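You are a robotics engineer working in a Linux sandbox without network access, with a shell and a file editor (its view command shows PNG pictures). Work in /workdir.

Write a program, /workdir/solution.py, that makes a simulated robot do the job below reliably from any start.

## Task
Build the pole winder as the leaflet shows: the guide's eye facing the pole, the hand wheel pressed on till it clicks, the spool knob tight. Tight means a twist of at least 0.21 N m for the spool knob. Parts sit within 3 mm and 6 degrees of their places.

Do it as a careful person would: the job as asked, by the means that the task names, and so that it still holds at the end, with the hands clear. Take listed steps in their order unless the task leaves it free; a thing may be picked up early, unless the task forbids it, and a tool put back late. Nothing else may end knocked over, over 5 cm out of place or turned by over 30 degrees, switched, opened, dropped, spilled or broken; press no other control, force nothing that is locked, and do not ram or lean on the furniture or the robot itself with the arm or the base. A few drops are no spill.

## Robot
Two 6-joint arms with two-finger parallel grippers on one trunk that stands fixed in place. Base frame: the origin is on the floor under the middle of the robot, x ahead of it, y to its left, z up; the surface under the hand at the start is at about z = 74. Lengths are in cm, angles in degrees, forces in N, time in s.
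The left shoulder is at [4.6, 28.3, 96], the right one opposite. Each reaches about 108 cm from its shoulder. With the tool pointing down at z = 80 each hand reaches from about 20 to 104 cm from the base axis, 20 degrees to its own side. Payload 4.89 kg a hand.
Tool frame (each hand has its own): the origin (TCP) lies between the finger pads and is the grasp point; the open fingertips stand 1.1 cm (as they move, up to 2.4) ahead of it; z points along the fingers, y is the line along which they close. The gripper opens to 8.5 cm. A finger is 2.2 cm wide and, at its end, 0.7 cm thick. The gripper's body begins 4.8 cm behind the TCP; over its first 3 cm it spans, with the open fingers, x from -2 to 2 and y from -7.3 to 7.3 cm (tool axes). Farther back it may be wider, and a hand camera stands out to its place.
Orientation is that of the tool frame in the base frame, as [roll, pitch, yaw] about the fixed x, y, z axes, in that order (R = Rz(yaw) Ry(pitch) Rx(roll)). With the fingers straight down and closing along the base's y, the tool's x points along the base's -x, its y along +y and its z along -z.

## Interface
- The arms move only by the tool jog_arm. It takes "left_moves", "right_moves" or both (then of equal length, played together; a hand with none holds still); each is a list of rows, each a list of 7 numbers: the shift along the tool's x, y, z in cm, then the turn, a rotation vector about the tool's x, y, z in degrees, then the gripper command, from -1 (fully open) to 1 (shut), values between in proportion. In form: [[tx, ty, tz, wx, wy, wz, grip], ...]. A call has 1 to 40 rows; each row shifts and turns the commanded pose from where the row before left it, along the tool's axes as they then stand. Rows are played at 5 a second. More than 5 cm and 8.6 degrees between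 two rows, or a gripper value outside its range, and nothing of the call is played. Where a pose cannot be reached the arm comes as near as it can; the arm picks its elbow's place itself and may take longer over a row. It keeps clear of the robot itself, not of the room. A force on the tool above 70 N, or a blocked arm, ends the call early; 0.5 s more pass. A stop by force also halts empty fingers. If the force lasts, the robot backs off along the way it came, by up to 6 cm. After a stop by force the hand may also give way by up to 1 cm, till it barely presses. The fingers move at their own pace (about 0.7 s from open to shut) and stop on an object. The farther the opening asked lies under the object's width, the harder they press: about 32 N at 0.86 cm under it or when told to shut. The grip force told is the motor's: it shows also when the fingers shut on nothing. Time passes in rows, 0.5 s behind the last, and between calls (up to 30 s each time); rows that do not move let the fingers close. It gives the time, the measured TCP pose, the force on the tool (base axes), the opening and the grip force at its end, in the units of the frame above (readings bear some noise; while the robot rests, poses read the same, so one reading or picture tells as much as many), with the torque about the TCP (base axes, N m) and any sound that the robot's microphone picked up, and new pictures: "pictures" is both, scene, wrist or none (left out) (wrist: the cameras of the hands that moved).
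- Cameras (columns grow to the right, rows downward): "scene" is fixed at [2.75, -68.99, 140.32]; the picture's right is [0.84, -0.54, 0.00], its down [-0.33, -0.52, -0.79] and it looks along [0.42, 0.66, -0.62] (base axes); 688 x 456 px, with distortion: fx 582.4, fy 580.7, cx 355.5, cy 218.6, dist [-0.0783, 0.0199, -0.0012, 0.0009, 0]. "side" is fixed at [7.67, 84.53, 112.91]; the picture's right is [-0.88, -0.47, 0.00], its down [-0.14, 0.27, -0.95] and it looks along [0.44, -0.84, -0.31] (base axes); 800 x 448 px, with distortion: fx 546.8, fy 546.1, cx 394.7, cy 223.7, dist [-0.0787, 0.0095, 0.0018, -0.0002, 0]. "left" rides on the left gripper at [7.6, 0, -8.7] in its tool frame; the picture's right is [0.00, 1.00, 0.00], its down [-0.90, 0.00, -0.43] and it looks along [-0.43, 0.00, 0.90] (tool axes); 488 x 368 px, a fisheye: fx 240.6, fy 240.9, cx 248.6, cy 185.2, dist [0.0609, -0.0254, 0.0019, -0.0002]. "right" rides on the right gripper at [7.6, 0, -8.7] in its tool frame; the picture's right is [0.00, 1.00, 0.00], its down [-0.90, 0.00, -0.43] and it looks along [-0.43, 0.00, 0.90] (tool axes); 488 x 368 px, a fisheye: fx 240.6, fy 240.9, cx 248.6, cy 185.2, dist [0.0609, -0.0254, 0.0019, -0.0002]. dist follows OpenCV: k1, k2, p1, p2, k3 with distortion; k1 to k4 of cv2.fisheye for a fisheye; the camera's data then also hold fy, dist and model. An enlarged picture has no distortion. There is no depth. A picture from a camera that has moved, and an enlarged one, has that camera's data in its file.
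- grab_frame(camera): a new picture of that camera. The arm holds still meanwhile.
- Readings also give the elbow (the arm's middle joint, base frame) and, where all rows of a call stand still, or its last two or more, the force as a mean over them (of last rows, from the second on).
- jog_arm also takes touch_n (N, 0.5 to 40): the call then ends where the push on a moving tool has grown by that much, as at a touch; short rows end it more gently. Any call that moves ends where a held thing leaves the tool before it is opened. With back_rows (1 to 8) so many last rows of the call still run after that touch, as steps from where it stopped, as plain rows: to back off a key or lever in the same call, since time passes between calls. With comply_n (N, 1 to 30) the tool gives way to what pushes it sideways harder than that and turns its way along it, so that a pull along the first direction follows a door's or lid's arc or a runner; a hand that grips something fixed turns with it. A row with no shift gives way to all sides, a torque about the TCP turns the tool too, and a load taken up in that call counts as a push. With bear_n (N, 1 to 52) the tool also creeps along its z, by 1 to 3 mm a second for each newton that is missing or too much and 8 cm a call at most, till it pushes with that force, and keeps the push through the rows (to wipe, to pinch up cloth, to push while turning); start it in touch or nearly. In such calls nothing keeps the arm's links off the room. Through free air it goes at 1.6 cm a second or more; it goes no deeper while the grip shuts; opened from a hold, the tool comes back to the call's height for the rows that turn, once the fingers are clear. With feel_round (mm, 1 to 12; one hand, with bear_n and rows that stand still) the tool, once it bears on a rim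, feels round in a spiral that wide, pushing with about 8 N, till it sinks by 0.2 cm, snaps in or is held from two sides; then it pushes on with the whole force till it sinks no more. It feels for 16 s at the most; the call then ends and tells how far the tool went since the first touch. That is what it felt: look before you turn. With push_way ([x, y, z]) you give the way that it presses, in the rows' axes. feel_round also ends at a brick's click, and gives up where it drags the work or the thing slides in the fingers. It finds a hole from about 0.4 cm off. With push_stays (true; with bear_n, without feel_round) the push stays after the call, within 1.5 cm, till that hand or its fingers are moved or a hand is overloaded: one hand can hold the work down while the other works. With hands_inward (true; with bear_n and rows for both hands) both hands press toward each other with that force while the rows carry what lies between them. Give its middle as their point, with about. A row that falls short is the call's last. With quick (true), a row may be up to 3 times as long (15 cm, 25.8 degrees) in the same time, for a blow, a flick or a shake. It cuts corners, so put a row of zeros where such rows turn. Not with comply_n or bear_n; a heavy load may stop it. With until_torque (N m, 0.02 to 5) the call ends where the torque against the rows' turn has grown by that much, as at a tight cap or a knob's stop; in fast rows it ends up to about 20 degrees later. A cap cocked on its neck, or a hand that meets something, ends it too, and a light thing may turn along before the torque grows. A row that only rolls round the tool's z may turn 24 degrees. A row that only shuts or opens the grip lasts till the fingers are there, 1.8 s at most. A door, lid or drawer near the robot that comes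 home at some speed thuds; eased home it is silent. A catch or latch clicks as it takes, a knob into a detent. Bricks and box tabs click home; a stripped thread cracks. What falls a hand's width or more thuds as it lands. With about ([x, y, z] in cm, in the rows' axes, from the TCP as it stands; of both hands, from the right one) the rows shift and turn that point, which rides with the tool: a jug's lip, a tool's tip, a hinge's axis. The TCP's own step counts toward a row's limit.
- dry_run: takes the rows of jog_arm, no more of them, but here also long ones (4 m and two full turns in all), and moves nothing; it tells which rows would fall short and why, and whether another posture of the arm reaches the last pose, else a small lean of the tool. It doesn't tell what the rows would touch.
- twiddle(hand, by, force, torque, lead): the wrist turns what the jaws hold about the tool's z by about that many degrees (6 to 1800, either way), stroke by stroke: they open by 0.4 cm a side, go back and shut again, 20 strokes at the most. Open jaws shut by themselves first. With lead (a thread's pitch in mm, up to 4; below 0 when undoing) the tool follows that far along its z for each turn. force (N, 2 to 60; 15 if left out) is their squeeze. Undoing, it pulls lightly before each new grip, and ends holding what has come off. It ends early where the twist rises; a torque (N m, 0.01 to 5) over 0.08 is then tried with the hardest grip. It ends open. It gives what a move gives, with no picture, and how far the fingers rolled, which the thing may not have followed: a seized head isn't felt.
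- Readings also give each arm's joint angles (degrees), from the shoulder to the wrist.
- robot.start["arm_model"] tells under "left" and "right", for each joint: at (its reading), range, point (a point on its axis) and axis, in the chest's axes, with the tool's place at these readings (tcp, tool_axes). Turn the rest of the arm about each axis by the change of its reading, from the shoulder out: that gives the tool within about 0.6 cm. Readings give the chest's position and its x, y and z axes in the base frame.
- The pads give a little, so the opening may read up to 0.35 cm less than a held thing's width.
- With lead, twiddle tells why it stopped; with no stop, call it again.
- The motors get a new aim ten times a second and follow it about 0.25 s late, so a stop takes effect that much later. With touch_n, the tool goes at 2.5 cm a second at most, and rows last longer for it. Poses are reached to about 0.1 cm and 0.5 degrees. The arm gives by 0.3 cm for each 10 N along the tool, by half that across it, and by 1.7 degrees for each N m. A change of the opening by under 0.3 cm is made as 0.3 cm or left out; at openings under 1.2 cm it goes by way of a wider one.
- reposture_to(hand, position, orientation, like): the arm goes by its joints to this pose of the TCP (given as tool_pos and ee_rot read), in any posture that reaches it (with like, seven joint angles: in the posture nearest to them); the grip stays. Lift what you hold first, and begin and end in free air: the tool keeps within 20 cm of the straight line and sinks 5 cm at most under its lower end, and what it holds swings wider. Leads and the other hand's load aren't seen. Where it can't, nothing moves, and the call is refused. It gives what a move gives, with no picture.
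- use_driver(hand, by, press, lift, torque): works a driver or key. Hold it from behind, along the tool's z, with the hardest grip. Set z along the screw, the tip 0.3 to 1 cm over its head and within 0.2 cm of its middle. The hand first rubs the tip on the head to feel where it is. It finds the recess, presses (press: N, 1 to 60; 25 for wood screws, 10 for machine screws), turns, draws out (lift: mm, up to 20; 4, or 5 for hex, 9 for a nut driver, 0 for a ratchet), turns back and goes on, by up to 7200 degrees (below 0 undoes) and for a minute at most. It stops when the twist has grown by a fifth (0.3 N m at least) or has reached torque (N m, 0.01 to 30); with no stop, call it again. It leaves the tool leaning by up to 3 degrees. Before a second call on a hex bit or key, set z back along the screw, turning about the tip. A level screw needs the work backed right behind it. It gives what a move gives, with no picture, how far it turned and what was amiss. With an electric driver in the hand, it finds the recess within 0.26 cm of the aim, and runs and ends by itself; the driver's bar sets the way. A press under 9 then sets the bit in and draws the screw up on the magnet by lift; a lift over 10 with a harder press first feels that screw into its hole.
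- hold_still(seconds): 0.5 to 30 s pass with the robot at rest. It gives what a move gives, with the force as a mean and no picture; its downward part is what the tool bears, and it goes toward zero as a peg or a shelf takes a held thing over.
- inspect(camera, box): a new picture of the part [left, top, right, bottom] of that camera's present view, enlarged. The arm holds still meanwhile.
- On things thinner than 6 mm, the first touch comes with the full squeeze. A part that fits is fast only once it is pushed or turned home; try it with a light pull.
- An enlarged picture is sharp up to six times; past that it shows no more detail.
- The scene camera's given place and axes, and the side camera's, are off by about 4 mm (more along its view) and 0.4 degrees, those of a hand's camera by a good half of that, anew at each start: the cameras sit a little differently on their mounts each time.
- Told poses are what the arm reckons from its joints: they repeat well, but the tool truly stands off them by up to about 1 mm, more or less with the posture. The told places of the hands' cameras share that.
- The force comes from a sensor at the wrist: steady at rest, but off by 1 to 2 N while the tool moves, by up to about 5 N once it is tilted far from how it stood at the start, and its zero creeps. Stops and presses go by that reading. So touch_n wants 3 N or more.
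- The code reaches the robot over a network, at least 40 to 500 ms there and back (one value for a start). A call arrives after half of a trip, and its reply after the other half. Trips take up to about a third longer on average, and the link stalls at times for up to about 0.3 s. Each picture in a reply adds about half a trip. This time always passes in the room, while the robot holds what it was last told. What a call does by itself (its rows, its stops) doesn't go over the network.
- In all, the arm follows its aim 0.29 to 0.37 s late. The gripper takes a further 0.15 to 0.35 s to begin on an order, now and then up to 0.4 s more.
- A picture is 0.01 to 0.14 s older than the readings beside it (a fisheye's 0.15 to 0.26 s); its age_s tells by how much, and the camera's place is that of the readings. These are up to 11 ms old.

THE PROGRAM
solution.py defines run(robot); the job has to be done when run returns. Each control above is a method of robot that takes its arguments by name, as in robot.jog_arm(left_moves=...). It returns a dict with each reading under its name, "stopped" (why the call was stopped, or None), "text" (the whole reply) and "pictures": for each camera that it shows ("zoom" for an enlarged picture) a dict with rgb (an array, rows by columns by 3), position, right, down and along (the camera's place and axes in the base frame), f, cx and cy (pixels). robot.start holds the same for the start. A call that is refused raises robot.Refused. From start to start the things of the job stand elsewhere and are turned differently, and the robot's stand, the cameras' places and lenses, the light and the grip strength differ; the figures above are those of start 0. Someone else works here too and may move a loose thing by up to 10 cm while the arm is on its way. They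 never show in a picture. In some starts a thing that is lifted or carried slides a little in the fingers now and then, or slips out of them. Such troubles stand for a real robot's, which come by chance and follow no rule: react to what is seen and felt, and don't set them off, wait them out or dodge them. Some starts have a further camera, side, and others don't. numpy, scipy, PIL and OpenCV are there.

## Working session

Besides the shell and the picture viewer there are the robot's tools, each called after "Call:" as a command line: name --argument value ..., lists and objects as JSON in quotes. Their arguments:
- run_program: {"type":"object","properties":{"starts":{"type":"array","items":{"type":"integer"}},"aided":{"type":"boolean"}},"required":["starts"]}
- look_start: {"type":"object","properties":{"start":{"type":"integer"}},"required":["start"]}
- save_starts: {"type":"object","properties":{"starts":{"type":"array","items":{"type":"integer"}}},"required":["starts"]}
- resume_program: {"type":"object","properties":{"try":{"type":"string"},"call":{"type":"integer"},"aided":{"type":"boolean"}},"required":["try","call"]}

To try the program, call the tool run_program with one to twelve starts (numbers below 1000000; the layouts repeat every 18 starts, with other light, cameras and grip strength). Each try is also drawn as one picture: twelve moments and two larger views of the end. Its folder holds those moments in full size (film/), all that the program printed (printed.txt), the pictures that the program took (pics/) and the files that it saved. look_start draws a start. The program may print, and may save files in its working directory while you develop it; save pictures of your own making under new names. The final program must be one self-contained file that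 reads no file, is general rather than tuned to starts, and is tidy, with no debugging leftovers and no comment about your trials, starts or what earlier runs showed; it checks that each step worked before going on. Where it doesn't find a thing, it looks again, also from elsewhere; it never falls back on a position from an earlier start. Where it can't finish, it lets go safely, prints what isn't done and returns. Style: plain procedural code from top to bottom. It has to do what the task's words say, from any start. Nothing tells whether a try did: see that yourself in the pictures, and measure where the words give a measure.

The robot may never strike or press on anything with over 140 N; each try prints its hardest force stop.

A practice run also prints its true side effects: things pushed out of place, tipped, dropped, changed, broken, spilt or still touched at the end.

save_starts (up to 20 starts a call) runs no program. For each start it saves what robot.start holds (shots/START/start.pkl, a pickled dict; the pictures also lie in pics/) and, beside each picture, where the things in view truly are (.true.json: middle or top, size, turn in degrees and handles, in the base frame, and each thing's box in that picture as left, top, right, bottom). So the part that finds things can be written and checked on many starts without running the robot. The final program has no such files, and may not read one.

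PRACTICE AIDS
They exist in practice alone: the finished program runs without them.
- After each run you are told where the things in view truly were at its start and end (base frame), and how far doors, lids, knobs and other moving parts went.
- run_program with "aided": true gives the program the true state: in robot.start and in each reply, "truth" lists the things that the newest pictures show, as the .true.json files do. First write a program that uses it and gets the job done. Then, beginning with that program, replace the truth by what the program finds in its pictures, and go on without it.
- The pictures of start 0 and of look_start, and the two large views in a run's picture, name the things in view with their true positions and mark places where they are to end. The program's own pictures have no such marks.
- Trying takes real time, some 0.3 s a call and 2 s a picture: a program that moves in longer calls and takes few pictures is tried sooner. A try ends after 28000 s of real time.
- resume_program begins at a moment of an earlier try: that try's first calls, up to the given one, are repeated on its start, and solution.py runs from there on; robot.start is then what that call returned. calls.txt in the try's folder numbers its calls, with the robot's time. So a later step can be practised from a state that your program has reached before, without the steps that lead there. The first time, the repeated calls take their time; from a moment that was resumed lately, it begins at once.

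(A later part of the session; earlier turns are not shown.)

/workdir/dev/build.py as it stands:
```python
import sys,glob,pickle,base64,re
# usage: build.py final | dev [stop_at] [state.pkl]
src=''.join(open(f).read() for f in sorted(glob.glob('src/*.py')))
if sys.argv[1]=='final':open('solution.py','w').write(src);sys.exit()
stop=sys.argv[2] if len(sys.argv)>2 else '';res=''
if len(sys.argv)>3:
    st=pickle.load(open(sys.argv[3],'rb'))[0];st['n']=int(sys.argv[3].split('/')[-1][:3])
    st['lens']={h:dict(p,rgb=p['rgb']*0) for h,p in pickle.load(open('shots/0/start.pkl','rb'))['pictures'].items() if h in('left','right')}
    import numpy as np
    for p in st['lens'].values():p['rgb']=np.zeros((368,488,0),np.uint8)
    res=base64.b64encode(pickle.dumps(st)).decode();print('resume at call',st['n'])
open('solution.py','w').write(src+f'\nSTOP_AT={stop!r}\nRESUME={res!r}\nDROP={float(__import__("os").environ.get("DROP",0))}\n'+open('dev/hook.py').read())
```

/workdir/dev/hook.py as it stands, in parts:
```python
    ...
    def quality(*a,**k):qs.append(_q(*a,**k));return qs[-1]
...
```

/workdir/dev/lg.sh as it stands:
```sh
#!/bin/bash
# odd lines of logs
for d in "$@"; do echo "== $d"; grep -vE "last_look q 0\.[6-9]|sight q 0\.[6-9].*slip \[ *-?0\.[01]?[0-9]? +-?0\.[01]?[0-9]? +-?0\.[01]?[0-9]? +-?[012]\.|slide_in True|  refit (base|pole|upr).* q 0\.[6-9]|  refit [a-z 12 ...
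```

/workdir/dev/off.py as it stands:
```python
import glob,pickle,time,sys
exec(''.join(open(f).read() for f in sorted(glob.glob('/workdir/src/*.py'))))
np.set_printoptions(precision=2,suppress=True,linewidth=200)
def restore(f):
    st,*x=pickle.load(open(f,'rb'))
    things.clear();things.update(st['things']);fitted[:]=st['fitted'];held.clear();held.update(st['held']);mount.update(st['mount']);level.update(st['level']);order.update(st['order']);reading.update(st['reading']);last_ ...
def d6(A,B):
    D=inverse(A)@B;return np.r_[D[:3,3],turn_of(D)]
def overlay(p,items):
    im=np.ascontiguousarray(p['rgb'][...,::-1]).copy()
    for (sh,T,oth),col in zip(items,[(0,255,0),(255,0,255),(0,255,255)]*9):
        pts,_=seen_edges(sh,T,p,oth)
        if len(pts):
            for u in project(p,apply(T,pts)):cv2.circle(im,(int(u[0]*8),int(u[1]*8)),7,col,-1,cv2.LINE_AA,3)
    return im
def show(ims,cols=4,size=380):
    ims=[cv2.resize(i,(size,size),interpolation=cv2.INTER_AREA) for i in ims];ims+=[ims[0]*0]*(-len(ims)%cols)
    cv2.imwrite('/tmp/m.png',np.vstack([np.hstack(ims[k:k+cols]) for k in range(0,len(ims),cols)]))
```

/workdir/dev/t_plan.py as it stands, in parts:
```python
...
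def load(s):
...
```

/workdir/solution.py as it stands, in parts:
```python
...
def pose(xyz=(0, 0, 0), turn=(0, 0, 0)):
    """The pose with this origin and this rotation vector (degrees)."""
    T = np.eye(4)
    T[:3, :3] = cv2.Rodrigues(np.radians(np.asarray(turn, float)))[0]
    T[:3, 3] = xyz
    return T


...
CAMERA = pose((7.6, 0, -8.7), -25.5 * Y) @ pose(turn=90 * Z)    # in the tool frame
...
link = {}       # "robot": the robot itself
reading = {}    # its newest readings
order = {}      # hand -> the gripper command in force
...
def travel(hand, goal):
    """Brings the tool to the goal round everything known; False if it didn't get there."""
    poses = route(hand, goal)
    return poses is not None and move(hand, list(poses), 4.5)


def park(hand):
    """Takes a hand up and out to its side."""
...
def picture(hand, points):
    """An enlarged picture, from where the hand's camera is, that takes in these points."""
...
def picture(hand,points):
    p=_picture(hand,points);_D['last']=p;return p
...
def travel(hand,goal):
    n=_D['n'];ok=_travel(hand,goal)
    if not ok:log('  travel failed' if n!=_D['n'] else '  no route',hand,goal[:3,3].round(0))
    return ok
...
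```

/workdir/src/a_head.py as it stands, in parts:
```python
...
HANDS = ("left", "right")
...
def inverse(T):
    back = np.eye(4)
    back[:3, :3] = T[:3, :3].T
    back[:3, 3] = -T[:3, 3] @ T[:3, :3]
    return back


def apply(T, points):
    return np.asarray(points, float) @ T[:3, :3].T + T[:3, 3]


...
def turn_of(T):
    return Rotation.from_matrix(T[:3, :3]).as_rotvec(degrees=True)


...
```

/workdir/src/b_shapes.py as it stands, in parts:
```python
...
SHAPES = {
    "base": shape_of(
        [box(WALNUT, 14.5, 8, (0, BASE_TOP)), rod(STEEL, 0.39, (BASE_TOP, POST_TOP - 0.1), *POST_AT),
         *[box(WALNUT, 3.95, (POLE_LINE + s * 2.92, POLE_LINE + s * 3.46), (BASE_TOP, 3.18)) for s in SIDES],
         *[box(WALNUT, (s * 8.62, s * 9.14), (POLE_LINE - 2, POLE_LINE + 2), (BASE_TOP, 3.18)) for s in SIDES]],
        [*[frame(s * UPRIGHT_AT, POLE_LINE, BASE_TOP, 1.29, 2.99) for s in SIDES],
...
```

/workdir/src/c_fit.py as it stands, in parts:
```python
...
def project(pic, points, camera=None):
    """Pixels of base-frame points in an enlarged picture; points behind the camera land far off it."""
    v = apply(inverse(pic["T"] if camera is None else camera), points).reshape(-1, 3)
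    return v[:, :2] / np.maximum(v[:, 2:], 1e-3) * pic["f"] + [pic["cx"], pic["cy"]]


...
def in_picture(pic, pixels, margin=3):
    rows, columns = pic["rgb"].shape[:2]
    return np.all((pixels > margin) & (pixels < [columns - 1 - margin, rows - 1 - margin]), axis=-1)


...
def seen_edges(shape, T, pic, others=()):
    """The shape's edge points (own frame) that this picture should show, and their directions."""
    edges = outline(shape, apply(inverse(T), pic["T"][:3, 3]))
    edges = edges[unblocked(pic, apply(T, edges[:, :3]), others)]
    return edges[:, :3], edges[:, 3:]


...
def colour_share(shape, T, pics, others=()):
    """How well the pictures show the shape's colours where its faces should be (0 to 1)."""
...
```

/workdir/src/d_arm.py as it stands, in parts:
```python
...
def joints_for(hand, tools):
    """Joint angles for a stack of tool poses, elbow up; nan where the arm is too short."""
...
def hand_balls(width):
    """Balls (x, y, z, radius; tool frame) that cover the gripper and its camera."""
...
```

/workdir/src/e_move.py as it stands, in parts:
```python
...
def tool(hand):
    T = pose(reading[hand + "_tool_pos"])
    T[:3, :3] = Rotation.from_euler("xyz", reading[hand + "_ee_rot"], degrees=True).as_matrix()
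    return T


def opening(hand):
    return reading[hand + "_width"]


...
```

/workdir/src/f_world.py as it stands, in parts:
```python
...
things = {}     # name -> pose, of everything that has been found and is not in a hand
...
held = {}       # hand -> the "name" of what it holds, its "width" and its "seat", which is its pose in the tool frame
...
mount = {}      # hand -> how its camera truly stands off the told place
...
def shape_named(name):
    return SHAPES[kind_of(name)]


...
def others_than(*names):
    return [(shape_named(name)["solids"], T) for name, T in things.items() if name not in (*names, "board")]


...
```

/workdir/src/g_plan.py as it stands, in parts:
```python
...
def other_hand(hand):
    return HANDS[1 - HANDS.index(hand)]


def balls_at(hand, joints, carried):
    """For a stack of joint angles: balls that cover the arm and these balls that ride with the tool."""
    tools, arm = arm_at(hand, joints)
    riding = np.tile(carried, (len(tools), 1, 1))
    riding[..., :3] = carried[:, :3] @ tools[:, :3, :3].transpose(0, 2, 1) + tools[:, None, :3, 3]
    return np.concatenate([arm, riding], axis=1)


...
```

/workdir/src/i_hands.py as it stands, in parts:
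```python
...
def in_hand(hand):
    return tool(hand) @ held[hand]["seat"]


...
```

```bash
cd /workdir; sed -n '/DONE spool/,$p' runs/024_start134/log.txt | cut -c1-160; echo; sed -n '/DONE pole/,$p' runs/024_start142/log.txt | cut -c1-140 | head -44
```

```text
348  1003 DONE spool [0.04 0.02 0.27]
350  1017 PLAN knob ('left', 'w', 3.14, 'cost 4.0', 'tilt 15', 'SPARE') 39s
352  1050   last_look q 0.89 [-0.01  0.03 -0.   -0.    0.    0.06]
363  1078   sight q 0.51 2 slip [ 0.7  -0.05 -1.65 21.95] w 3.16
364  1089 PUT ASIDE
364  1089 FAILED knob 
364  1089 PUT ASIDE
365  1100    . l  5 F [ 0. -1.  0.] w 3.16 7: touch 
368  1108 END 11

239   700 DONE pole [-0.03  0.1   0.22]
241   715 PLAN keeper 1 ('right', 'w', 5.6, 'cost 4.1', 'tilt 0', 'SPARE') 8s
243   726   last_look q 0.93 [ 0.01  0.08 -0.01  0.    0.   -0.21]
254   752   sight q 0.87 2 slip [-0.01  0.03  0.04  0.17] w 5.6
256   758    . r  5 F [-1.  0.  0.] w 5.6 11: touch 
261   762   refit keeper 1  q 0.82 [-0.02  0.03 -0.09 -0.22  0.4  -0.08]
263   772 PLAN keeper 1 ('left', 'w', 5.6, 'cost 2.6', 'tilt 15', '') 1s
265   777   last_look q 0.90 [ 0.01 -0.01 -0.   -0.    0.01 -0.05]
276   807   refit base NO q 0.33 [0. 0. 0. 0. 0. 0.]
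281   812   refit base  q 0.42 [ 0.    7.13  0.    0.04 -0.05 -0.11]
281   812   refit upright 1 NO q 0.07 [0. 0. 0. 0. 0. 0.]
281   812   sight q 0.89 2 slip [ 0.06  0.11  0.17 -0.27] w 5.6
284   822   no route right [ 55.  16. 100.]
284   822   no route right [ 53.  17. 103.]
288   826   refit base NO q 0.31 [0. 0. 0. 0. 0. 0.]
293   830   refit base NO q 0.31 [0. 0. 0. 0. 0. 0.]
298   837   refit base NO q 0.22 [0. 0. 0. 0. 0. 0.]
299   840 PUT ASIDE
307   860   sight q 0.88 2 slip [-0.03 -0.08 -0.21 -0.93] w 5.6
309   866    . l  5 F [ 0. -1.  1.] w 5.6 11: touch 
314   870   refit keeper 1  q 0.83 [ 0.    0.02 -0.08  0.09  0.23 -0.11]
316   880 PLAN keeper 1 ('left', 'w', 5.6, 'cost 2.5', 'tilt 15', '') 1s
318   885   last_look q 0.90 [-0.02  0.02 -0.    0.    0.01  0.12]
329   911   refit base NO q 0.27 [0. 0. 0. 0. 0. 0.]
334   920   refit base NO q 0.23 [0. 0. 0. 0. 0. 0.]
339   928   refit base NO q 0.21 [0. 0. 0. 0. 0. 0.]
344   934   refit base NO q 0.18 [0. 0. 0. 0. 0. 0.]
349   944   refit base NO q 0.23 [0. 0. 0. 0. 0. 0.]
350   947 PUT ASIDE
358   968   sight q 0.85 2 slip [ 0.01  0.03 -0.03 -0.35] w 5.6
360   974    . l  5 F [ 0. -1.  0.] w 5.6 12: touch 
365   978   refit keeper 1  q 0.82 [ 0.02 -0.01 -0.06 -0.11 -0.38 -0.13]
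367   988 PLAN keeper 1 ('left', 'w', 5.6, 'cost 2.5', 'tilt 15', '') 1s
369   992   last_look q 0.91 [-0.01 -0.   -0.    0.    0.01  0.14]
380  1019   refit base NO q 0.26 [0. 0. 0. 0. 0. 0.]
385  1028   refit base NO q 0.24 [0. 0. 0. 0. 0. 0.]
390  1036   refit base NO q 0.22 [0. 0. 0. 0. 0. 0.]
395  1042   refit base NO q 0.14 [0. 0. 0. 0. 0. 0.]
400  1052   refit base NO q 0.23 [0. 0. 0. 0. 0. 0.]
401  1055 PUT ASIDE
409  1076   sight q 0.87 2 slip [ 0.    0.04 -0.05 -1.04] w 5.6
411  1082    . l  5 F [ 1. -1.  0.] w 5.6 11: touch 
416  1086   refit keeper 1  q 0.85 [ 0.04 -0.04 -0.1  -0.09 -0.43  0.12]
418  1096 PLAN keeper 1 ('left', 'w', 5.6, 'cost 2.5', 'tilt 15', '') 1s
```

```bash
cd /workdir && ls runs/024_start142/dbg | awk -F_ '$1>=270 && $1<=300' | tr '\n' ' '; ls runs/024_start142/pics | awk -F_ '$1>=272 && $1<=282' | grep png | tr '\n' ' '; cat dev/mont.py; python dev/mont.py 4 330 runs/024_start134/dbg/363_sightknob_?.jpg runs/024_start134/dbg/352_look*.jpg $(ls runs/024_start142/pics/*png | awk -F/ '{split($4,a,"_"); if(a[1]>=272&&a[1]<=282)print}')
```

```text
281_sightkeeper1.pkl 281_sightkeeper1_0.jpg 281_sightkeeper1_1.jpg 299_aside.pkl 274_zoom.png 275_zoom.png 276_zoom.png 281_zoom.png import sys,cv2,glob,numpy as np
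def mont(files,out,cols=3,size=None):
    I=[cv2.imread(f) for f in files]
    if size: I=[cv2.resize(i,(size,int(i.shape[0]*size/i.shape[1])),interpolation=cv2.INTER_AREA if size<i.shape[1] else cv2.INTER_CUBIC) for i in I]
    H=max(i.shape[0] for i in I);W=max(i.shape[1] for i in I)
    rows=(len(I)+cols-1)//cols
    M=np.zeros((rows*H,cols*W,3),np.uint8)
    for k,(i,f) in enumerate(zip(I,files)):
        i=i.copy();cv2.putText(i,f.split('/')[-1][:-4],(3,14),0,.45,(0,255,255),1)
        M[k//cols*H:k//cols*H+i.shape[0],k%cols*W:k%cols*W+i.shape[1]]=i
    cv2.imwrite(out,M)
if __name__=='__main__':
    mont(sys.argv[3:],'/tmp/m.png',int(sys.argv[1]),int(sys.argv[2]))
```

View /tmp/m.png

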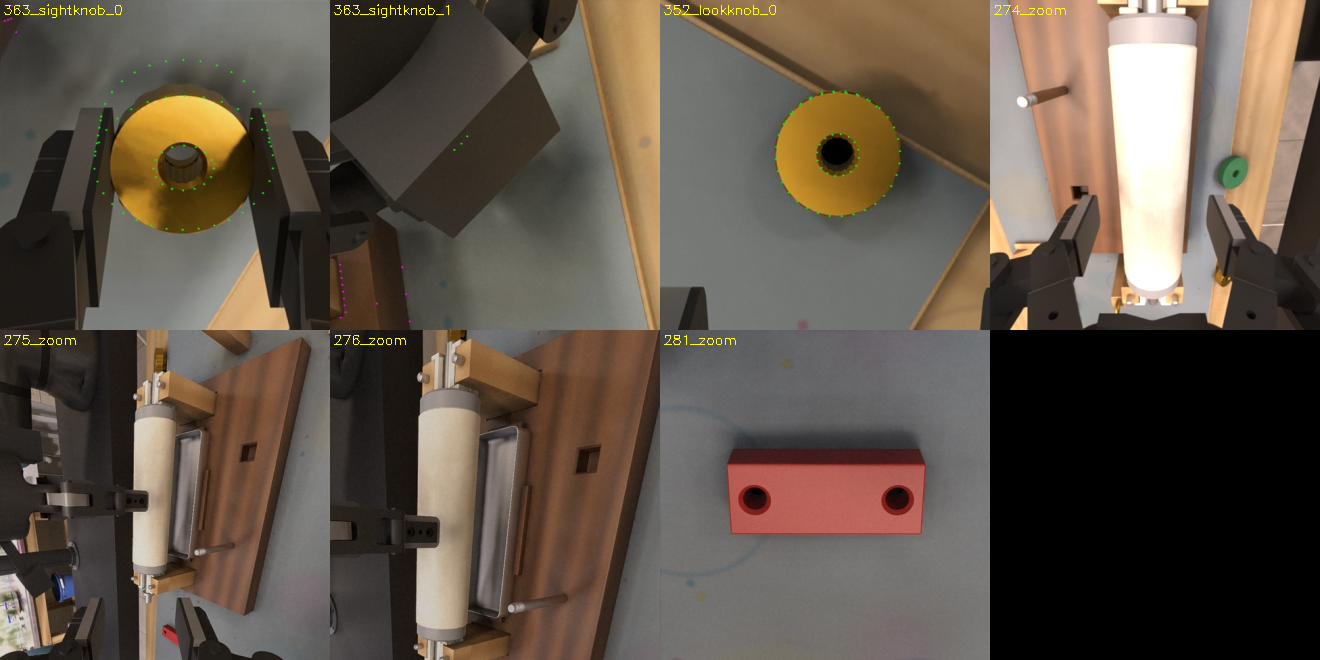

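```bash
cd /workdir && export OMP_NUM_THREADS=1 && cat > /tmp/a.py <<'E'
exec(open('dev/off.py').read())
restore('runs/024_start142/dbg/239_stepkeeper1.pkl');good=dict(things)
hand,pics=restore('runs/024_start142/dbg/281_sightkeeper1.pkl');things.update({k:v for k,v in good.items() if k in things})
ims=[]
for p in pics:
    p['T']=p['told']@mount[p['hand']]
    print(p['hand'],p['T'][:3,3],quality(SHAPES['base'],things['base'],[p],others_than('base')),colour_share(SHAPES['base'],things['base'],[p],others_than('base')),len(seen_edges(SHAPES['base'],things['base'],p,others_than('base'))[0]))
    ims.append(overlay(p,[(shape_named(n),things[n],others_than(n)) for n in ('base','upright 1','pole')]))
n=0
calls=[l for l in open('runs/024_start142/calls.txt')];print(calls[270:282]);
k=[i for i,l in enumerate(calls) if 'inspect' in l]
fs=sorted(glob.glob('runs/024_start142/pics/*_zoom.png'));print(len(k),len(fs))
ims+=[cv2.imread(fs[j]) for j,i in enumerate(k) if 272<=i+1<=298][:10]
show(ims,4,300)
E
python /tmp/a.py | cut -c1-900
```

```text
left [ 35.27  31.26 101.08] 0.33182363301176604 0.5187319380812572 81
right [ 23.12   6.1  105.61] 0.02948501519495462 0.0 5
['271 796.4 s inspect\n', '272 801.7 s jog_arm\n', '273 806.6 s jog_arm\n', '274 806.6 s inspect\n', '275 806.8 s inspect\n', '276 806.9 s inspect\n', '277 809.4 s jog_arm\n', '278 812.2 s jog_arm\n', '279 812.3 s inspect\n', '280 812.4 s inspect\n', '281 812.5 s inspect\n', '282 816.3 s jog_arm\n']
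239 239
```

View /tmp/m.png

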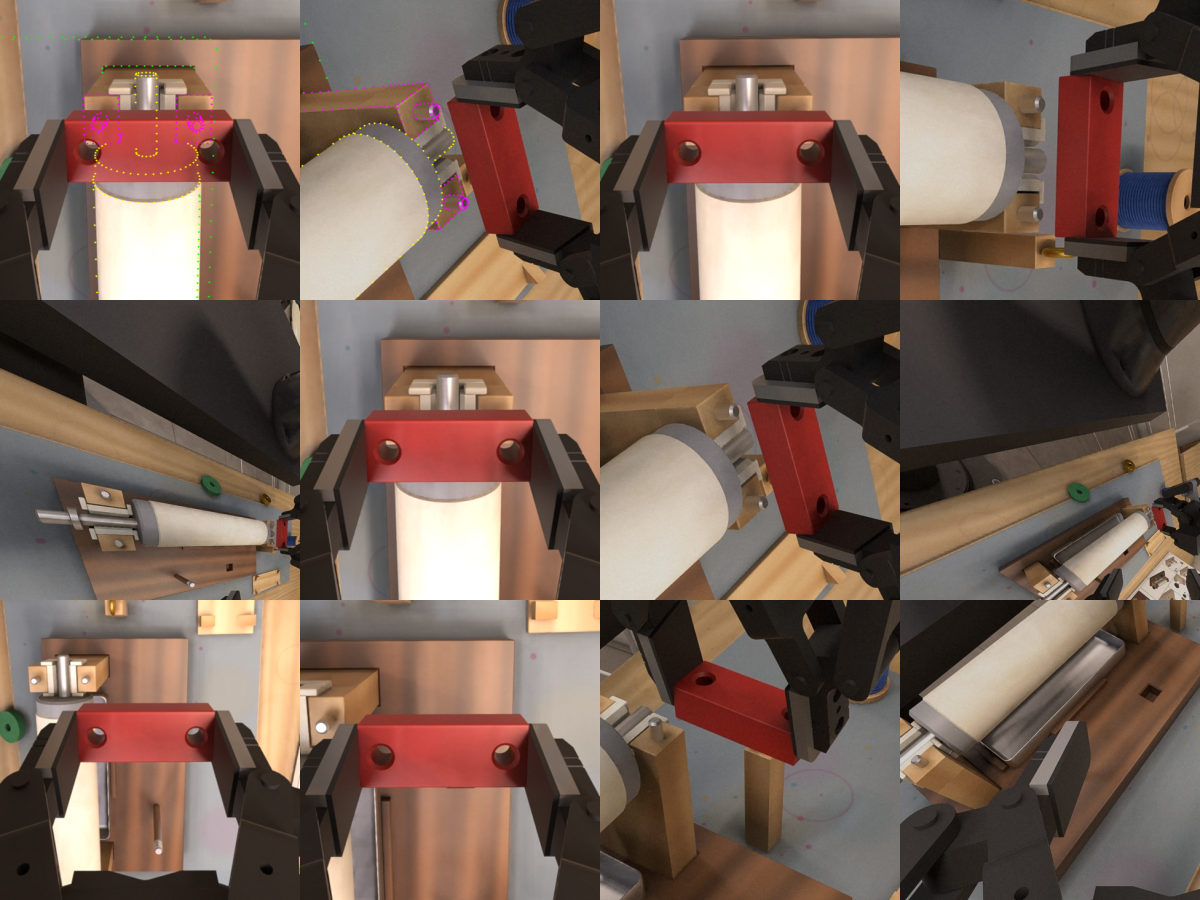

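```bash
cd /workdir && sed -n '1,/DONE pole/p' runs/024_start142/log.txt | grep -E "base|DONE|calib|refit up|refit be" | cut -c1-140; cat > /tmp/a.py <<'E'
exec(open('dev/off.py').read())
for f in sorted(glob.glob('runs/024_start142/dbg/*step*.pkl'))+['runs/024_start142/dbg/281_sightkeeper1.pkl']:
    restore(f);print(f[-22:],things['base'][:3,3],turn_of(things['base']),things['upright 1'][:3,3])
E
python /tmp/a.py
```

```text
  5     8 cand base q 0.54/0.48 [31.1 15.1 79.8] r [50 65] tilt 0  2s
 29    67 calibrate 0.50 8 74.95 [ 0.13  0.1  -0.26  0.06  0.03  0.04] [-0.01  0.1  -0.03 -0.01 -0.07  0.05]
 90   273   refit upright 1  q 0.90 [ 0.01 -0.   -0.09 -0.06  0.02  0.1 ]
 90   273 DONE upright 1 [-0.09  0.01  0.11]
105   318   refit base  q 0.50 [-0.02  0.09  0.03  0.07 -0.06 -0.2 ]
113   347   refit base  q 0.49 [ 0.02  0.02  0.01  0.02 -0.01  0.1 ]
113   347   refit upright 2  q 0.72 [-0.02  0.04 -0.07  0.08  0.2  -0.37]
113   347 DONE upright 2 [-0.07  0.04  0.42]
128   391   refit base NO q 0.18 [0. 0. 0. 0. 0. 0.]
133   402   refit base  q 0.42 [ 0.01 -0.03 -0.01 -0.09  0.05  0.26]
141   424   refit base  q 0.39 [-0.01  0.   -0.01 -0.01  0.07 -0.08]
141   424 DONE pan [-0.09  0.01  0.76]
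163   481   refit bearing 1  q 0.75 [-0.04  0.   -0.16 -0.36 -0.03 -0.36]
178   524   refit base  q 0.54 [-0.06 -0.09 -0.   -0.    0.02  0.23]
190   552   refit base  q 0.56 [-0.11 -0.26 -0.   -0.   -0.03 -1.25]
190   552   refit bearing 1  q 0.83 [-0.03 -0.03  0.07 -0.36  0.31  1.39]
190   552 DONE bearing 1 [0.07 0.04 1.46]
206   602   refit base  q 0.49 [ 0.02 -0.09  0.    0.01 -0.03  0.4 ]
213   616   refit base  q 0.49 [-0.02  0.01 -0.    0.01 -0.02 -0.12]
213   616   refit bearing 2  q 0.73 [-0.03  0.03  0.09  0.09 -0.26 -0.07]
213   616 DONE bearing 2 [0.09 0.05 0.28]
232   674   refit base  q 0.37 [-0.02  0.07 -0.01 -0.04  0.01 -0.33]
239   700   refit base  q 0.35 [-0.01 -0.    0.   -0.01  0.02 -0.07]
239   700 DONE pole [-0.03  0.1   0.22]
g/063_stepupright1.pkl [30.94 15.22 74.95] [  0.    -0.01 -91.91] [ 38.09 -12.02  74.94]
g/090_stepupright2.pkl [30.91 15.25 74.96] [  0.07   0.02 -91.97] [34.91 26.61 75.67]
42/dbg/113_steppan.pkl [31.03 15.25 75.  ] [  0.09  -0.1  -92.08] [35.04 26.6  75.7 ]
g/141_stepbearing1.pkl [31.   15.26 74.97] [  0.11   0.07 -91.9 ] [34.98 26.62 75.69]
g/190_stepbearing2.pkl [30.65 15.44 74.96] [  0.1    0.07 -92.93] [34.84 26.76 75.69]
2/dbg/213_steppole.pkl [30.57 15.43 74.97] [  0.07   0.01 -92.64] [34.71 26.78 75.68]
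bg/239_stepkeeper1.pkl [30.65 15.46 74.96] [  0.06   0.08 -93.04] [34.86 26.78 75.68]
g/281_sightkeeper1.pkl [37.77 15.08 74.96] [  0.05   0.   -93.16] [42.01 26.39 75.67]
```

```bash
cd /workdir && for d in runs/02[0-4]_*; do echo -n "${d:14}:$(grep -E 'cand base' $d/log.txt | awk '{printf "%s,",$6}')$(grep calibrate $d/log.txt | awk '{print $4}') "; done; echo; echo low base refits:; grep -E "refit base (NO| q 0\.[0-4])" runs/02[0-4]_*/log.txt | grep -v start142 | cut -c6-110 | head -20; echo; W=130 dev/lg.sh runs/024_start1{28,29,32,33,35,40,43} | grep -vE "SPARE| 5 F .*touch" | head -70
```

```text
55:0.79/0.61,0.70 56:0.72/0.46,0.65 57:0.54/0.30,0.73 61:0.67/0.43,0.69 63:0.79/0.47,0.75 67:0.74/0.51,0.73 68:0.82/0.60,0.77 70:0.76/0.54,0.74 72:0.78/0.57,0.70 76:0.78/0.55,0.73 78:0.77/0.55,0.73 80:0.75/0.43,0.75 81:0.77/0.38,0.70 82:0.79/0.44,0.70 83:0.77/0.54,0.69 84:0.79/0.55,0.74 100:0.78/0.49,0.74 101:0.82/0.57,0.73 104:0.79/0.56,0.77 105:0.76/0.48,0.74 90:0.78/0.51,0.72 91:0.71/0.52,0.71 92:0.82/0.53,0.72 95:0.55/0.43,0.75 108:0.78/0.56,0.72 110:0.72/0.49,0.69 111:0.41/0.34,0.53/0.00,0.75 113:0.82/0.49,0.65 115:0.78/0.52,0.73 118:0.76/0.49,0.65 121:0.76/0.52,0.73 124:0.55/0.48,0.74 128:0.78/0.54,0.74 129:0.44/0.34,0.48/0.00,0.74 132:0.80/0.59,0.74 133:0.82/0.54,0.71 134:0.82/0.58,0.74 135:0.76/0.55,0.69 140:0.77/0.54,0.67 142:0.54/0.48,0.50 143:0.76/0.53,0.74 
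low base refits:
020_start55/log.txt:161   454   refit base  q 0.39 [-0.04  0.21  0.02  0.03  0.02  0.12]
020_start55/log.txt:185   503   refit base  q 0.39 [-0.01  0.    0.    0.03 -0.01  0.03]
020_start55/log.txt:192   522   refit base  q 0.48 [ 0.02  0.   -0.01  0.03  0.04 -0.14]
020_start61/log.txt:293   729   refit base  q 0.48 [-0.85  0.01  0.01 -0.07 -0.04  0.3 ]
020_start68/log.txt:339  1277   refit base  q 0.46 [-0.88 -1.69 -0.   -0.08 -0.    3.14]

== runs/024_start128
149   432    trace 2.28:0/0 2.22:0/0 2.04:0/0 1.91:0/0 1.73:0/0 0.11:1/1
173   494   sight q 0.57 2 slip [-0.16  0.01  0.07 -0.06] w 4.91
196   566   sight q 0.90 2 slip [ 0.07 -0.09  0.39 -0.35] w 5.59
237   698   SLIP q 0.71 1 slip [-0.18 -0.01 -0.04 -0.16] w 5.51
340  1009   no route right [ 59.   1. 105.]
379  1250 END 13
== runs/024_start129
  5     9 cand base q 0.44/0.34 [77.8  3.  79.8] r [50 65] tilt 0  2s
  9    20 cand base q 0.48/0.00 [77.7  3.7 79.8] r 3 tilt 0  0s
 60   203    trace -0.06:4/1 -0.06:4/1 -0.06:3/1
126   402   sight q 0.44 2 slip [ 0.3   0.03 -0.21  1.12] w 2.95
133   418   refit bearing 1  q 0.37 [ 0.1  -0.08  0.28  0.56 -1.51  1.56]
148   462   sight q 0.81 2 slip [ 0.14 -0.08  0.27  0.22] w 2.95
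152   474    trace 0.08:7/1 0.09:4/1 0.10:3/0
198   601   sight q 0.58 2 slip [ 0.07 -0.02 -0.19  0.53] w 4.96
202   626    trace 0.00:7/1 0.00:4/0 0.01:2/0
222   680   sight q 0.81 2 slip [0.24 0.02 0.12 0.89] w 5.6
244   737   sight q 0.87 2 slip [-0.26  0.02  0.01 -0.39] w 5.6
279   835    trace 1.08:-1/3 1.02:1/3 0.81:-0/1 0.71:-0/0 0.53:-0/1 -0.16:4/0 -0.09:3/0
352  1065   sight q 0.34 2 slip [ 0.07 -0.03 -0.03  1.3 ] w 3.21
374  1125   sight q 0.80 2 slip [ 0.13 -0.   -0.25  1.2 ] w 3.21
382  1142    trace 0.27:2/0 0.27:4/0 0.27:7/1 0.27:9/2 0.26:13/1 0.27:5/2 0.27:1/1
414  1387 END 13
== runs/024_start132
 18    48   no route left [60.  6. 97.]
 18    48   no route left [56. -2. 97.]
120   397   sight q 0.79 2 slip [ 0.02  0.    0.24 -0.28] w 2.96
164   526   sight q 0.76 2 slip [ 0.05 -0.07  0.39 -1.4 ] w 2.96
212   700   sight q 0.52 2 slip [ 0.31  0.06 -0.09 -9.96] w 5.6
221   748    . l  12 3 F [-3. -2.  8.] w 5.6  {'nt since the first touch': [0.1, -0.2, -0.05]}
226   759    trace 1.13:0/1 1.13:5/1 1.12:8/1 1.12:11/1 1.10:17/1 1.10:2/1 0.30:7/2 0.32:1/2 0.30:5/2 0.29:7/1 0.28:14/3 0.30:3/1
244   805   sight q 0.88 2 slip [ 0.01  0.    0.22 -0.77] w 5.6
303   991   refit base  q 0.51 [ 0.05 -0.    0.02 -0.04 -0.01 -0.1 ]
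303   991   sight q 0.73 2 slip [0.12 0.09 0.44 0.09] w 3.6
305  1004    . l  8 F [ 0. -2.  0.] w 3.6 14: the held thing left the tool 
310  1017    trace 2.37:-0/1 2.26:-0/1 2.07:0/1 1.95:0/1 1.80:0/1 -0.28:-0/0
315  1022   refit base  q 0.54 [-0.01  0.   -0.    0.01  0.03  0.02]
374  1250   sight q 0.84 2 slip [ 0.22  0.01  0.1  -2.08] w 3.07
408  1514 END 13
== runs/024_start133
 82   256    trace 1.47:1/0 1.47:3/1 1.15:-0/2 1.05:0/1 0.93:-0/0 -0.06:1/0
108   319    trace 0.28:2/1 0.26:4/1 0.25:10/1 0.25:13/2 0.27:2/1
139   394    trace 0.31:1/0 0.31:5/0 0.30:8/2 0.29:10/1 0.29:13/1 0.31:3/1
214   593    trace 2.31:0/0 2.21:-0/0 2.07:-0/0 1.90:-0/0 1.79:0/0 0.09:2/0
275   782    NOT holding 0.0 24.9
277   788   close_on False w 6.8 0.0
280   798   last_look q 0.01 [ 0.01 -0.19  0.    0.01  0.    2.01]
280   798 SEARCH keeper 1 [50.9 -5.  75.5]
285   812 cand keeper 1 q 0.73/0.32 [50.   0.7 75.4] r 20 tilt 1 fallen 4s
290   830 cand keeper 1 q 0.92/0.34 [50.   0.7 75.5] r 3 tilt 0 fallen 3s
290   830   found [50.   0.7 75.5] z axis [ 0. -0.  1.] true
404  1159   sight q 0.61 2 slip [ 0.29 -0.18  0.22 -5.45] w 3.6
406  1171    . l  8 F [-1. -0.  0.] w 3.6 10: the held thing left the tool 
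411  1183    trace 3.95:0/0 3.85:1/1 3.63:-0/0 3.53:0/0 3.33:-0/0 -0.27:-0/0
487  1549 END 13
== runs/024_start135
 18    42   no route left [59. -1. 99.]
 27    68   no route right [59.  3. 99.]
 39    98 cand knob q 0.39/0.05 [28.9 37.  75.8] r 52 tilt 0  5s
 44   140 cand knob q 0.81/0.00 [29.1 37.  75.1] r 3 tilt 46  0s
125   384   sight q 0.82 2 slip [ 0.06 -0.08  0.31 -3.07] w 2.96
198   611 PUT ASIDE
234   707    trace 0.88:0/1 0.85:2/1 0.77:4/2 0.69:5/2 0.25:-1/0 0.02:0/0
254   755   refit upright 2  q 0.52 [ 0.12  0.14  0.02 -0.01 -0.    0.  ]
306   920    . l  F [ 1. -0. -0.] w 3.6 4: the held thing left the tool 
356  1111   sight q 0.82 1 slip [ 0.02 -0.22 -0.04  0.99] w 3.2
409  1413    trace 1.53:-1/1 1.44:-0/0 1.34:-0/0 1.12:-0/0 1.03:0/1 0.01:1/1
416  1429 END 13
== runs/024_start140
```

```bash
cd /workdir && export OMP_NUM_THREADS=1 && sed -n '/DONE bearing 2/,/DONE pole/p' runs/024_start135/log.txt | cut -c1-120; cat > /tmp/a.py <<'E'
exec(open('dev/off.py').read())
ims=[]
for f in ['134/dbg/363_sightknob','129/dbg/352_sightknob','129/dbg/126_sightbearing1','132/dbg/212_sightkeeper1']:
    hand,pics=restore('runs/024_start'+f+'.pkl');p=pics[-1];sh=shape_named(held[hand]['name'])
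    print(f,apply(inverse(tool(hand)),p['T'][:3,3]),[round(quality(sh,in_hand(hand),[p],others_than()),2) for p in pics])
    for p in pics:
        im=overlay(p,[(sh,in_hand(hand),others_than())])
        if p['hand']!=hand:
            for x,y,z,r in balls_at(hand,joints_for(hand,tool(hand)[None]),hand_balls(opening(hand)))[0]:
                d=apply(inverse(p['T']),(x,y,z))[2]
                if r>=2 and d>r:u=project(p,[(x,y,z)])[0];cv2.circle(im,(int(u[0]),int(u[1])),int(r/d*p['f']),(0,255,255),1)
        ims.append(im)
show(ims,4,300)
E
python /tmp/a.py
```

```text
156   470 DONE bearing 2 [0.08 0.02 0.21]
161   486   pole ends [0.15 0.62] FLIPPED
162   491 PLAN pole ('left', 'w', 5.0, 'cost 0.3', 'tilt 0', '') 6s
164   502   last_look q 0.76 [ 0.2  -0.23 -0.21  0.11  0.06 -0.  ]
175   528   refit base  q 0.68 [-0.07 -0.18  0.01 -0.01  0.11 -0.08]
175   528   sight q 0.65 2 slip [-0.09 -0.18  0.13  1.27] w 4.93
177   550   slide_in True [-0.04  0.03  0.04 -0.06  0.67  0.14]
182   555   refit pole  q 0.71 [-0.    0.05  0.03 -0.04  0.41  0.01]
182   555 DONE pole [0.   0.06 0.41]
134/dbg/363_sightknob [-11.07  -0.17 -24.74] [np.float64(0.69), np.float64(0.0)]
129/dbg/352_sightknob [-11.24   0.23 -24.87] [np.float64(0.72), np.float64(0.01)]
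129/dbg/126_sightbearing1 [ 23.68   0.1  -15.16] [np.float64(0.36), np.float64(0.43)]
132/dbg/212_sightkeeper1 [-12.    -0.15 -25.23] [np.float64(0.84), np.float64(0.03)]
```

View /tmp/m.png

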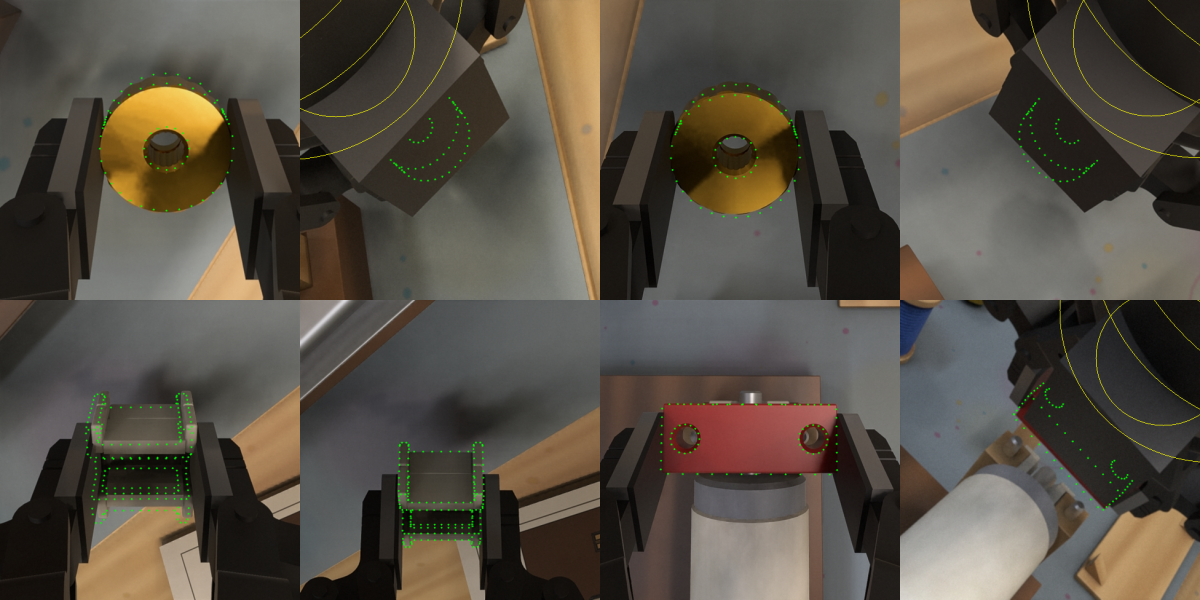

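```bash
cd /workdir && export OMP_NUM_THREADS=1 && cat > /tmp/a.py <<'E'
exec(open('dev/off.py').read())
c=[]
for f in sorted(glob.glob('runs/024_*/dbg/*refit*.pkl')):
    pics,=restore(f)
    for p in pics:
        h=other_hand(p['hand']);T=p['fingers'][HANDS.index(h)][1];e=apply(inverse(T),p['T'][:3,3])
        if in_picture(p,project(p,apply(T,[(-7,0,-12),(-7,0,-6),(0,0,-12)]))).all() and np.linalg.norm(e)<45:c.append((abs(e[1])/np.linalg.norm(e-[0,0,-9]),f,p,T,e))
c.sort(key=lambda x:-x[0]);ims=[];print(len(c))
for s,f,p,T,e in c[:3]+[x for x in c if x[4][0]<-12][:3]:
    print(f[9:],e);im=np.ascontiguousarray(cv2.resize((255*(p['rgb']/255.)**.55).astype(np.uint8)[...,::-1],None,fx=2,fy=2))
    for x in range(-8,11,2):
        for z in range(-16,-3,2):
            u=2*project(p,apply(T,[(x,0,z)]))[0];cv2.circle(im,(int(u[0]),int(u[1])),3,(0,0,255) if x==0 or z==-10 else (0,255,0),-1)
    u=2*project(p,apply(T,[(0,0,-10)]))[0];r=int(2*13*p['f']/np.linalg.norm(e-[0,0,-9]));im=cv2.getRectSubPix(im,(2*r,2*r),(float(u[0]),float(u[1])))
    ims.append(im)
show(ims,3,400)
E
python /tmp/a.py
```

```text
12
start133/dbg/311_refitkeeper1.pkl [ -0.11  23.67 -12.45]
start134/dbg/197_refitpole.pkl [  1.31 -18.25 -20.93]
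start132/dbg/197_refitpole.pkl [  0.34 -17.91 -21.14]
```

View /tmp/m.png

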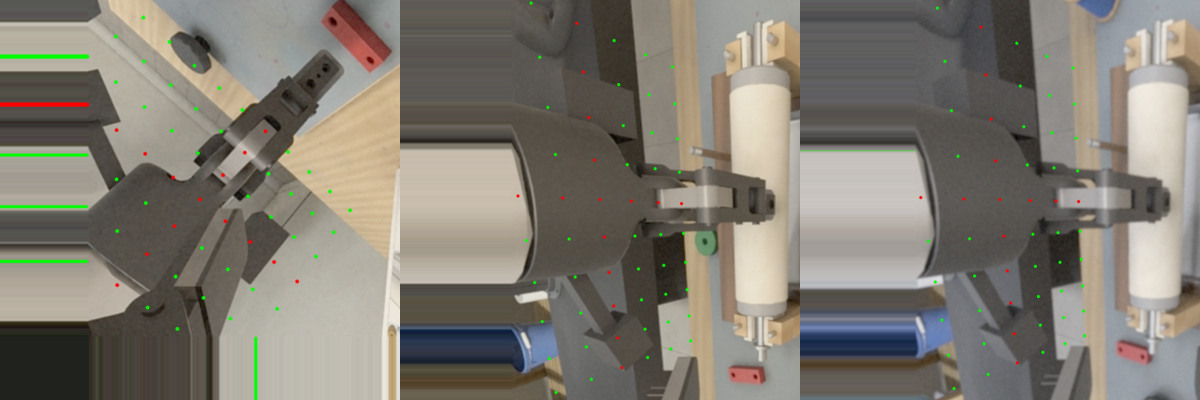

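```bash
cd /workdir && python dev/build.py final && cat >> solution.py <<'E'

def run(robot):
    import pickle
    link["robot"] = robot
    reading.update(robot.start)
    for hand in HANDS:
        order[hand], mount[hand] = -1.0, np.eye(4)
    out=[]
    park('right')
    for yaw in (0,90):
        G=pose((62,15,104),yaw*Z)@pose(turn=180*Y)
        travel('left',G)
        c=apply(tool('left'),(0,0,-10))
        view=pose(c)@pose(turn=(-120)*X)@pose(-38*Z)
        for roll in (90,-90,0,180):
            if travel('right',view@pose(turn=roll*Z)@pose(turn=8*Y)@pose(-CAMERA[:3,3])):break
        out.append((picture('right',c+14*np.vstack([np.eye(3),-np.eye(3)])),tool('left')))
        park('right')
    pickle.dump(out,open('hand.pkl','wb'))
E
```

```text
(no output)
```

Call:
run_program --starts '[6]' --aided true

```text
start 6: the program ran to its end; ended at 32 s after 9 calls; force stops 0; side effects: none; picture: runs/025_start6/film.png
truly, at the start (base frame, cm): winder base middle [42.5, 11.0, 79.8], turned -90.0 degrees; drip pan middle [56.5, 7.5, 75.9], turned -90.0 degrees; upright middle [55.5, -12.0, 80.3], turned 0.0 degrees; bearing middle [50.0, -8.9, 76.0], turned -78.0 degrees; keeper middle [36.5, -10.0, 75.6], turned -90.0 degrees; upright middle [55.0, -26.5, 80.3], turned -178.0 degrees; bearing middle [52.4, -18.2, 76.0], turned 63.0 degrees; keeper middle [46.0, -25.6, 75.6], turned -61.0 degrees; wrapped pole middle [55.8, 37.3, 77.9], turned 0.0 degrees; felt brake pad middle [39.9, 49.1, 75.4], turned 124.0 degrees; twine spool middle [32.1, 33.6, 77.6], turned 60.0 degrees; twine guide middle [43.5, 33.5, 79.3], turned -90.0 degrees; hand wheel middle [41.5, -17.9, 76.3], turned -96.0 degrees; spool knob middle [32.3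, 44.3, 75.7], turned 76.0 degrees; pole rest middle [55.5, 38.0, 75.7], turned -90.0 degrees; winder board middle [45.0, 11.0, 74.4], turned -90.0 degrees
truly, at the end (base frame, cm): winder base middle [42.5, 11.0, 79.8], turned -90.0 degrees; drip pan middle [56.5, 7.5, 75.9], turned -90.0 degrees; upright middle [55.5, -12.0, 80.3], turned 0.0 degrees; bearing middle [50.0, -8.9, 76.0], turned -78.0 degrees; keeper middle [36.5, -10.0, 75.6], turned -90.0 degrees; upright middle [55.0, -26.5, 80.3], turned -178.0 degrees; bearing middle [52.4, -18.2, 76.0], turned 63.0 degrees; keeper middle [46.0, -25.6, 75.6], turned -61.0 degrees; wrapped pole middle [55.8, 37.3, 77.9], turned 0.0 degrees; felt brake pad middle [39.9, 49.1, 75.4], turned 124.0 degrees; twine spool middle [32.1, 33.6, 77.6], turned 60.0 degrees; twine guide middle [43.5, 33.5, 79.3], turned -90.0 degrees; hand wheel middle [41.5, -17.9, 76.3], turned -96.0 degrees; spool knob middle [32.3, 44.3, 75.7], turned 76.0 degrees; winder leaflet middle [79.3, 12.1, 87.3], turned -81.0 degrees; winder board middle [45.0, 11.0, 74.4], turned -90.0 degrees
```

```bash
cd /workdir && cat > /tmp/a.py <<'E'
exec(open('dev/off.py').read())
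ims=[]
for p,T in pickle.load(open(sorted(glob.glob('runs/*/hand.pkl'))[-1],'rb')):
    print(apply(inverse(T),p['T'][:3,3]));im=np.ascontiguousarray(cv2.resize((255*(p['rgb']/255.)**.55).astype(np.uint8)[...,::-1],None,fx=2,fy=2))
    for x in range(-10,11,2):
        for z in range(-20,1,2):
            u=2*project(p,apply(T,[(x,0,z)]))[0];cv2.circle(im,(int(u[0]),int(u[1])),2,(0,0,255) if x==0 or z==-10 else (0,255,0) if x<0 else (255,200,0),-1)
    ims.append(im)
show(ims,2,560)
E
python /tmp/a.py
```

```text
[  0.17 -33.04 -29.  ]
[ 32.93  -0.16 -28.95]
```

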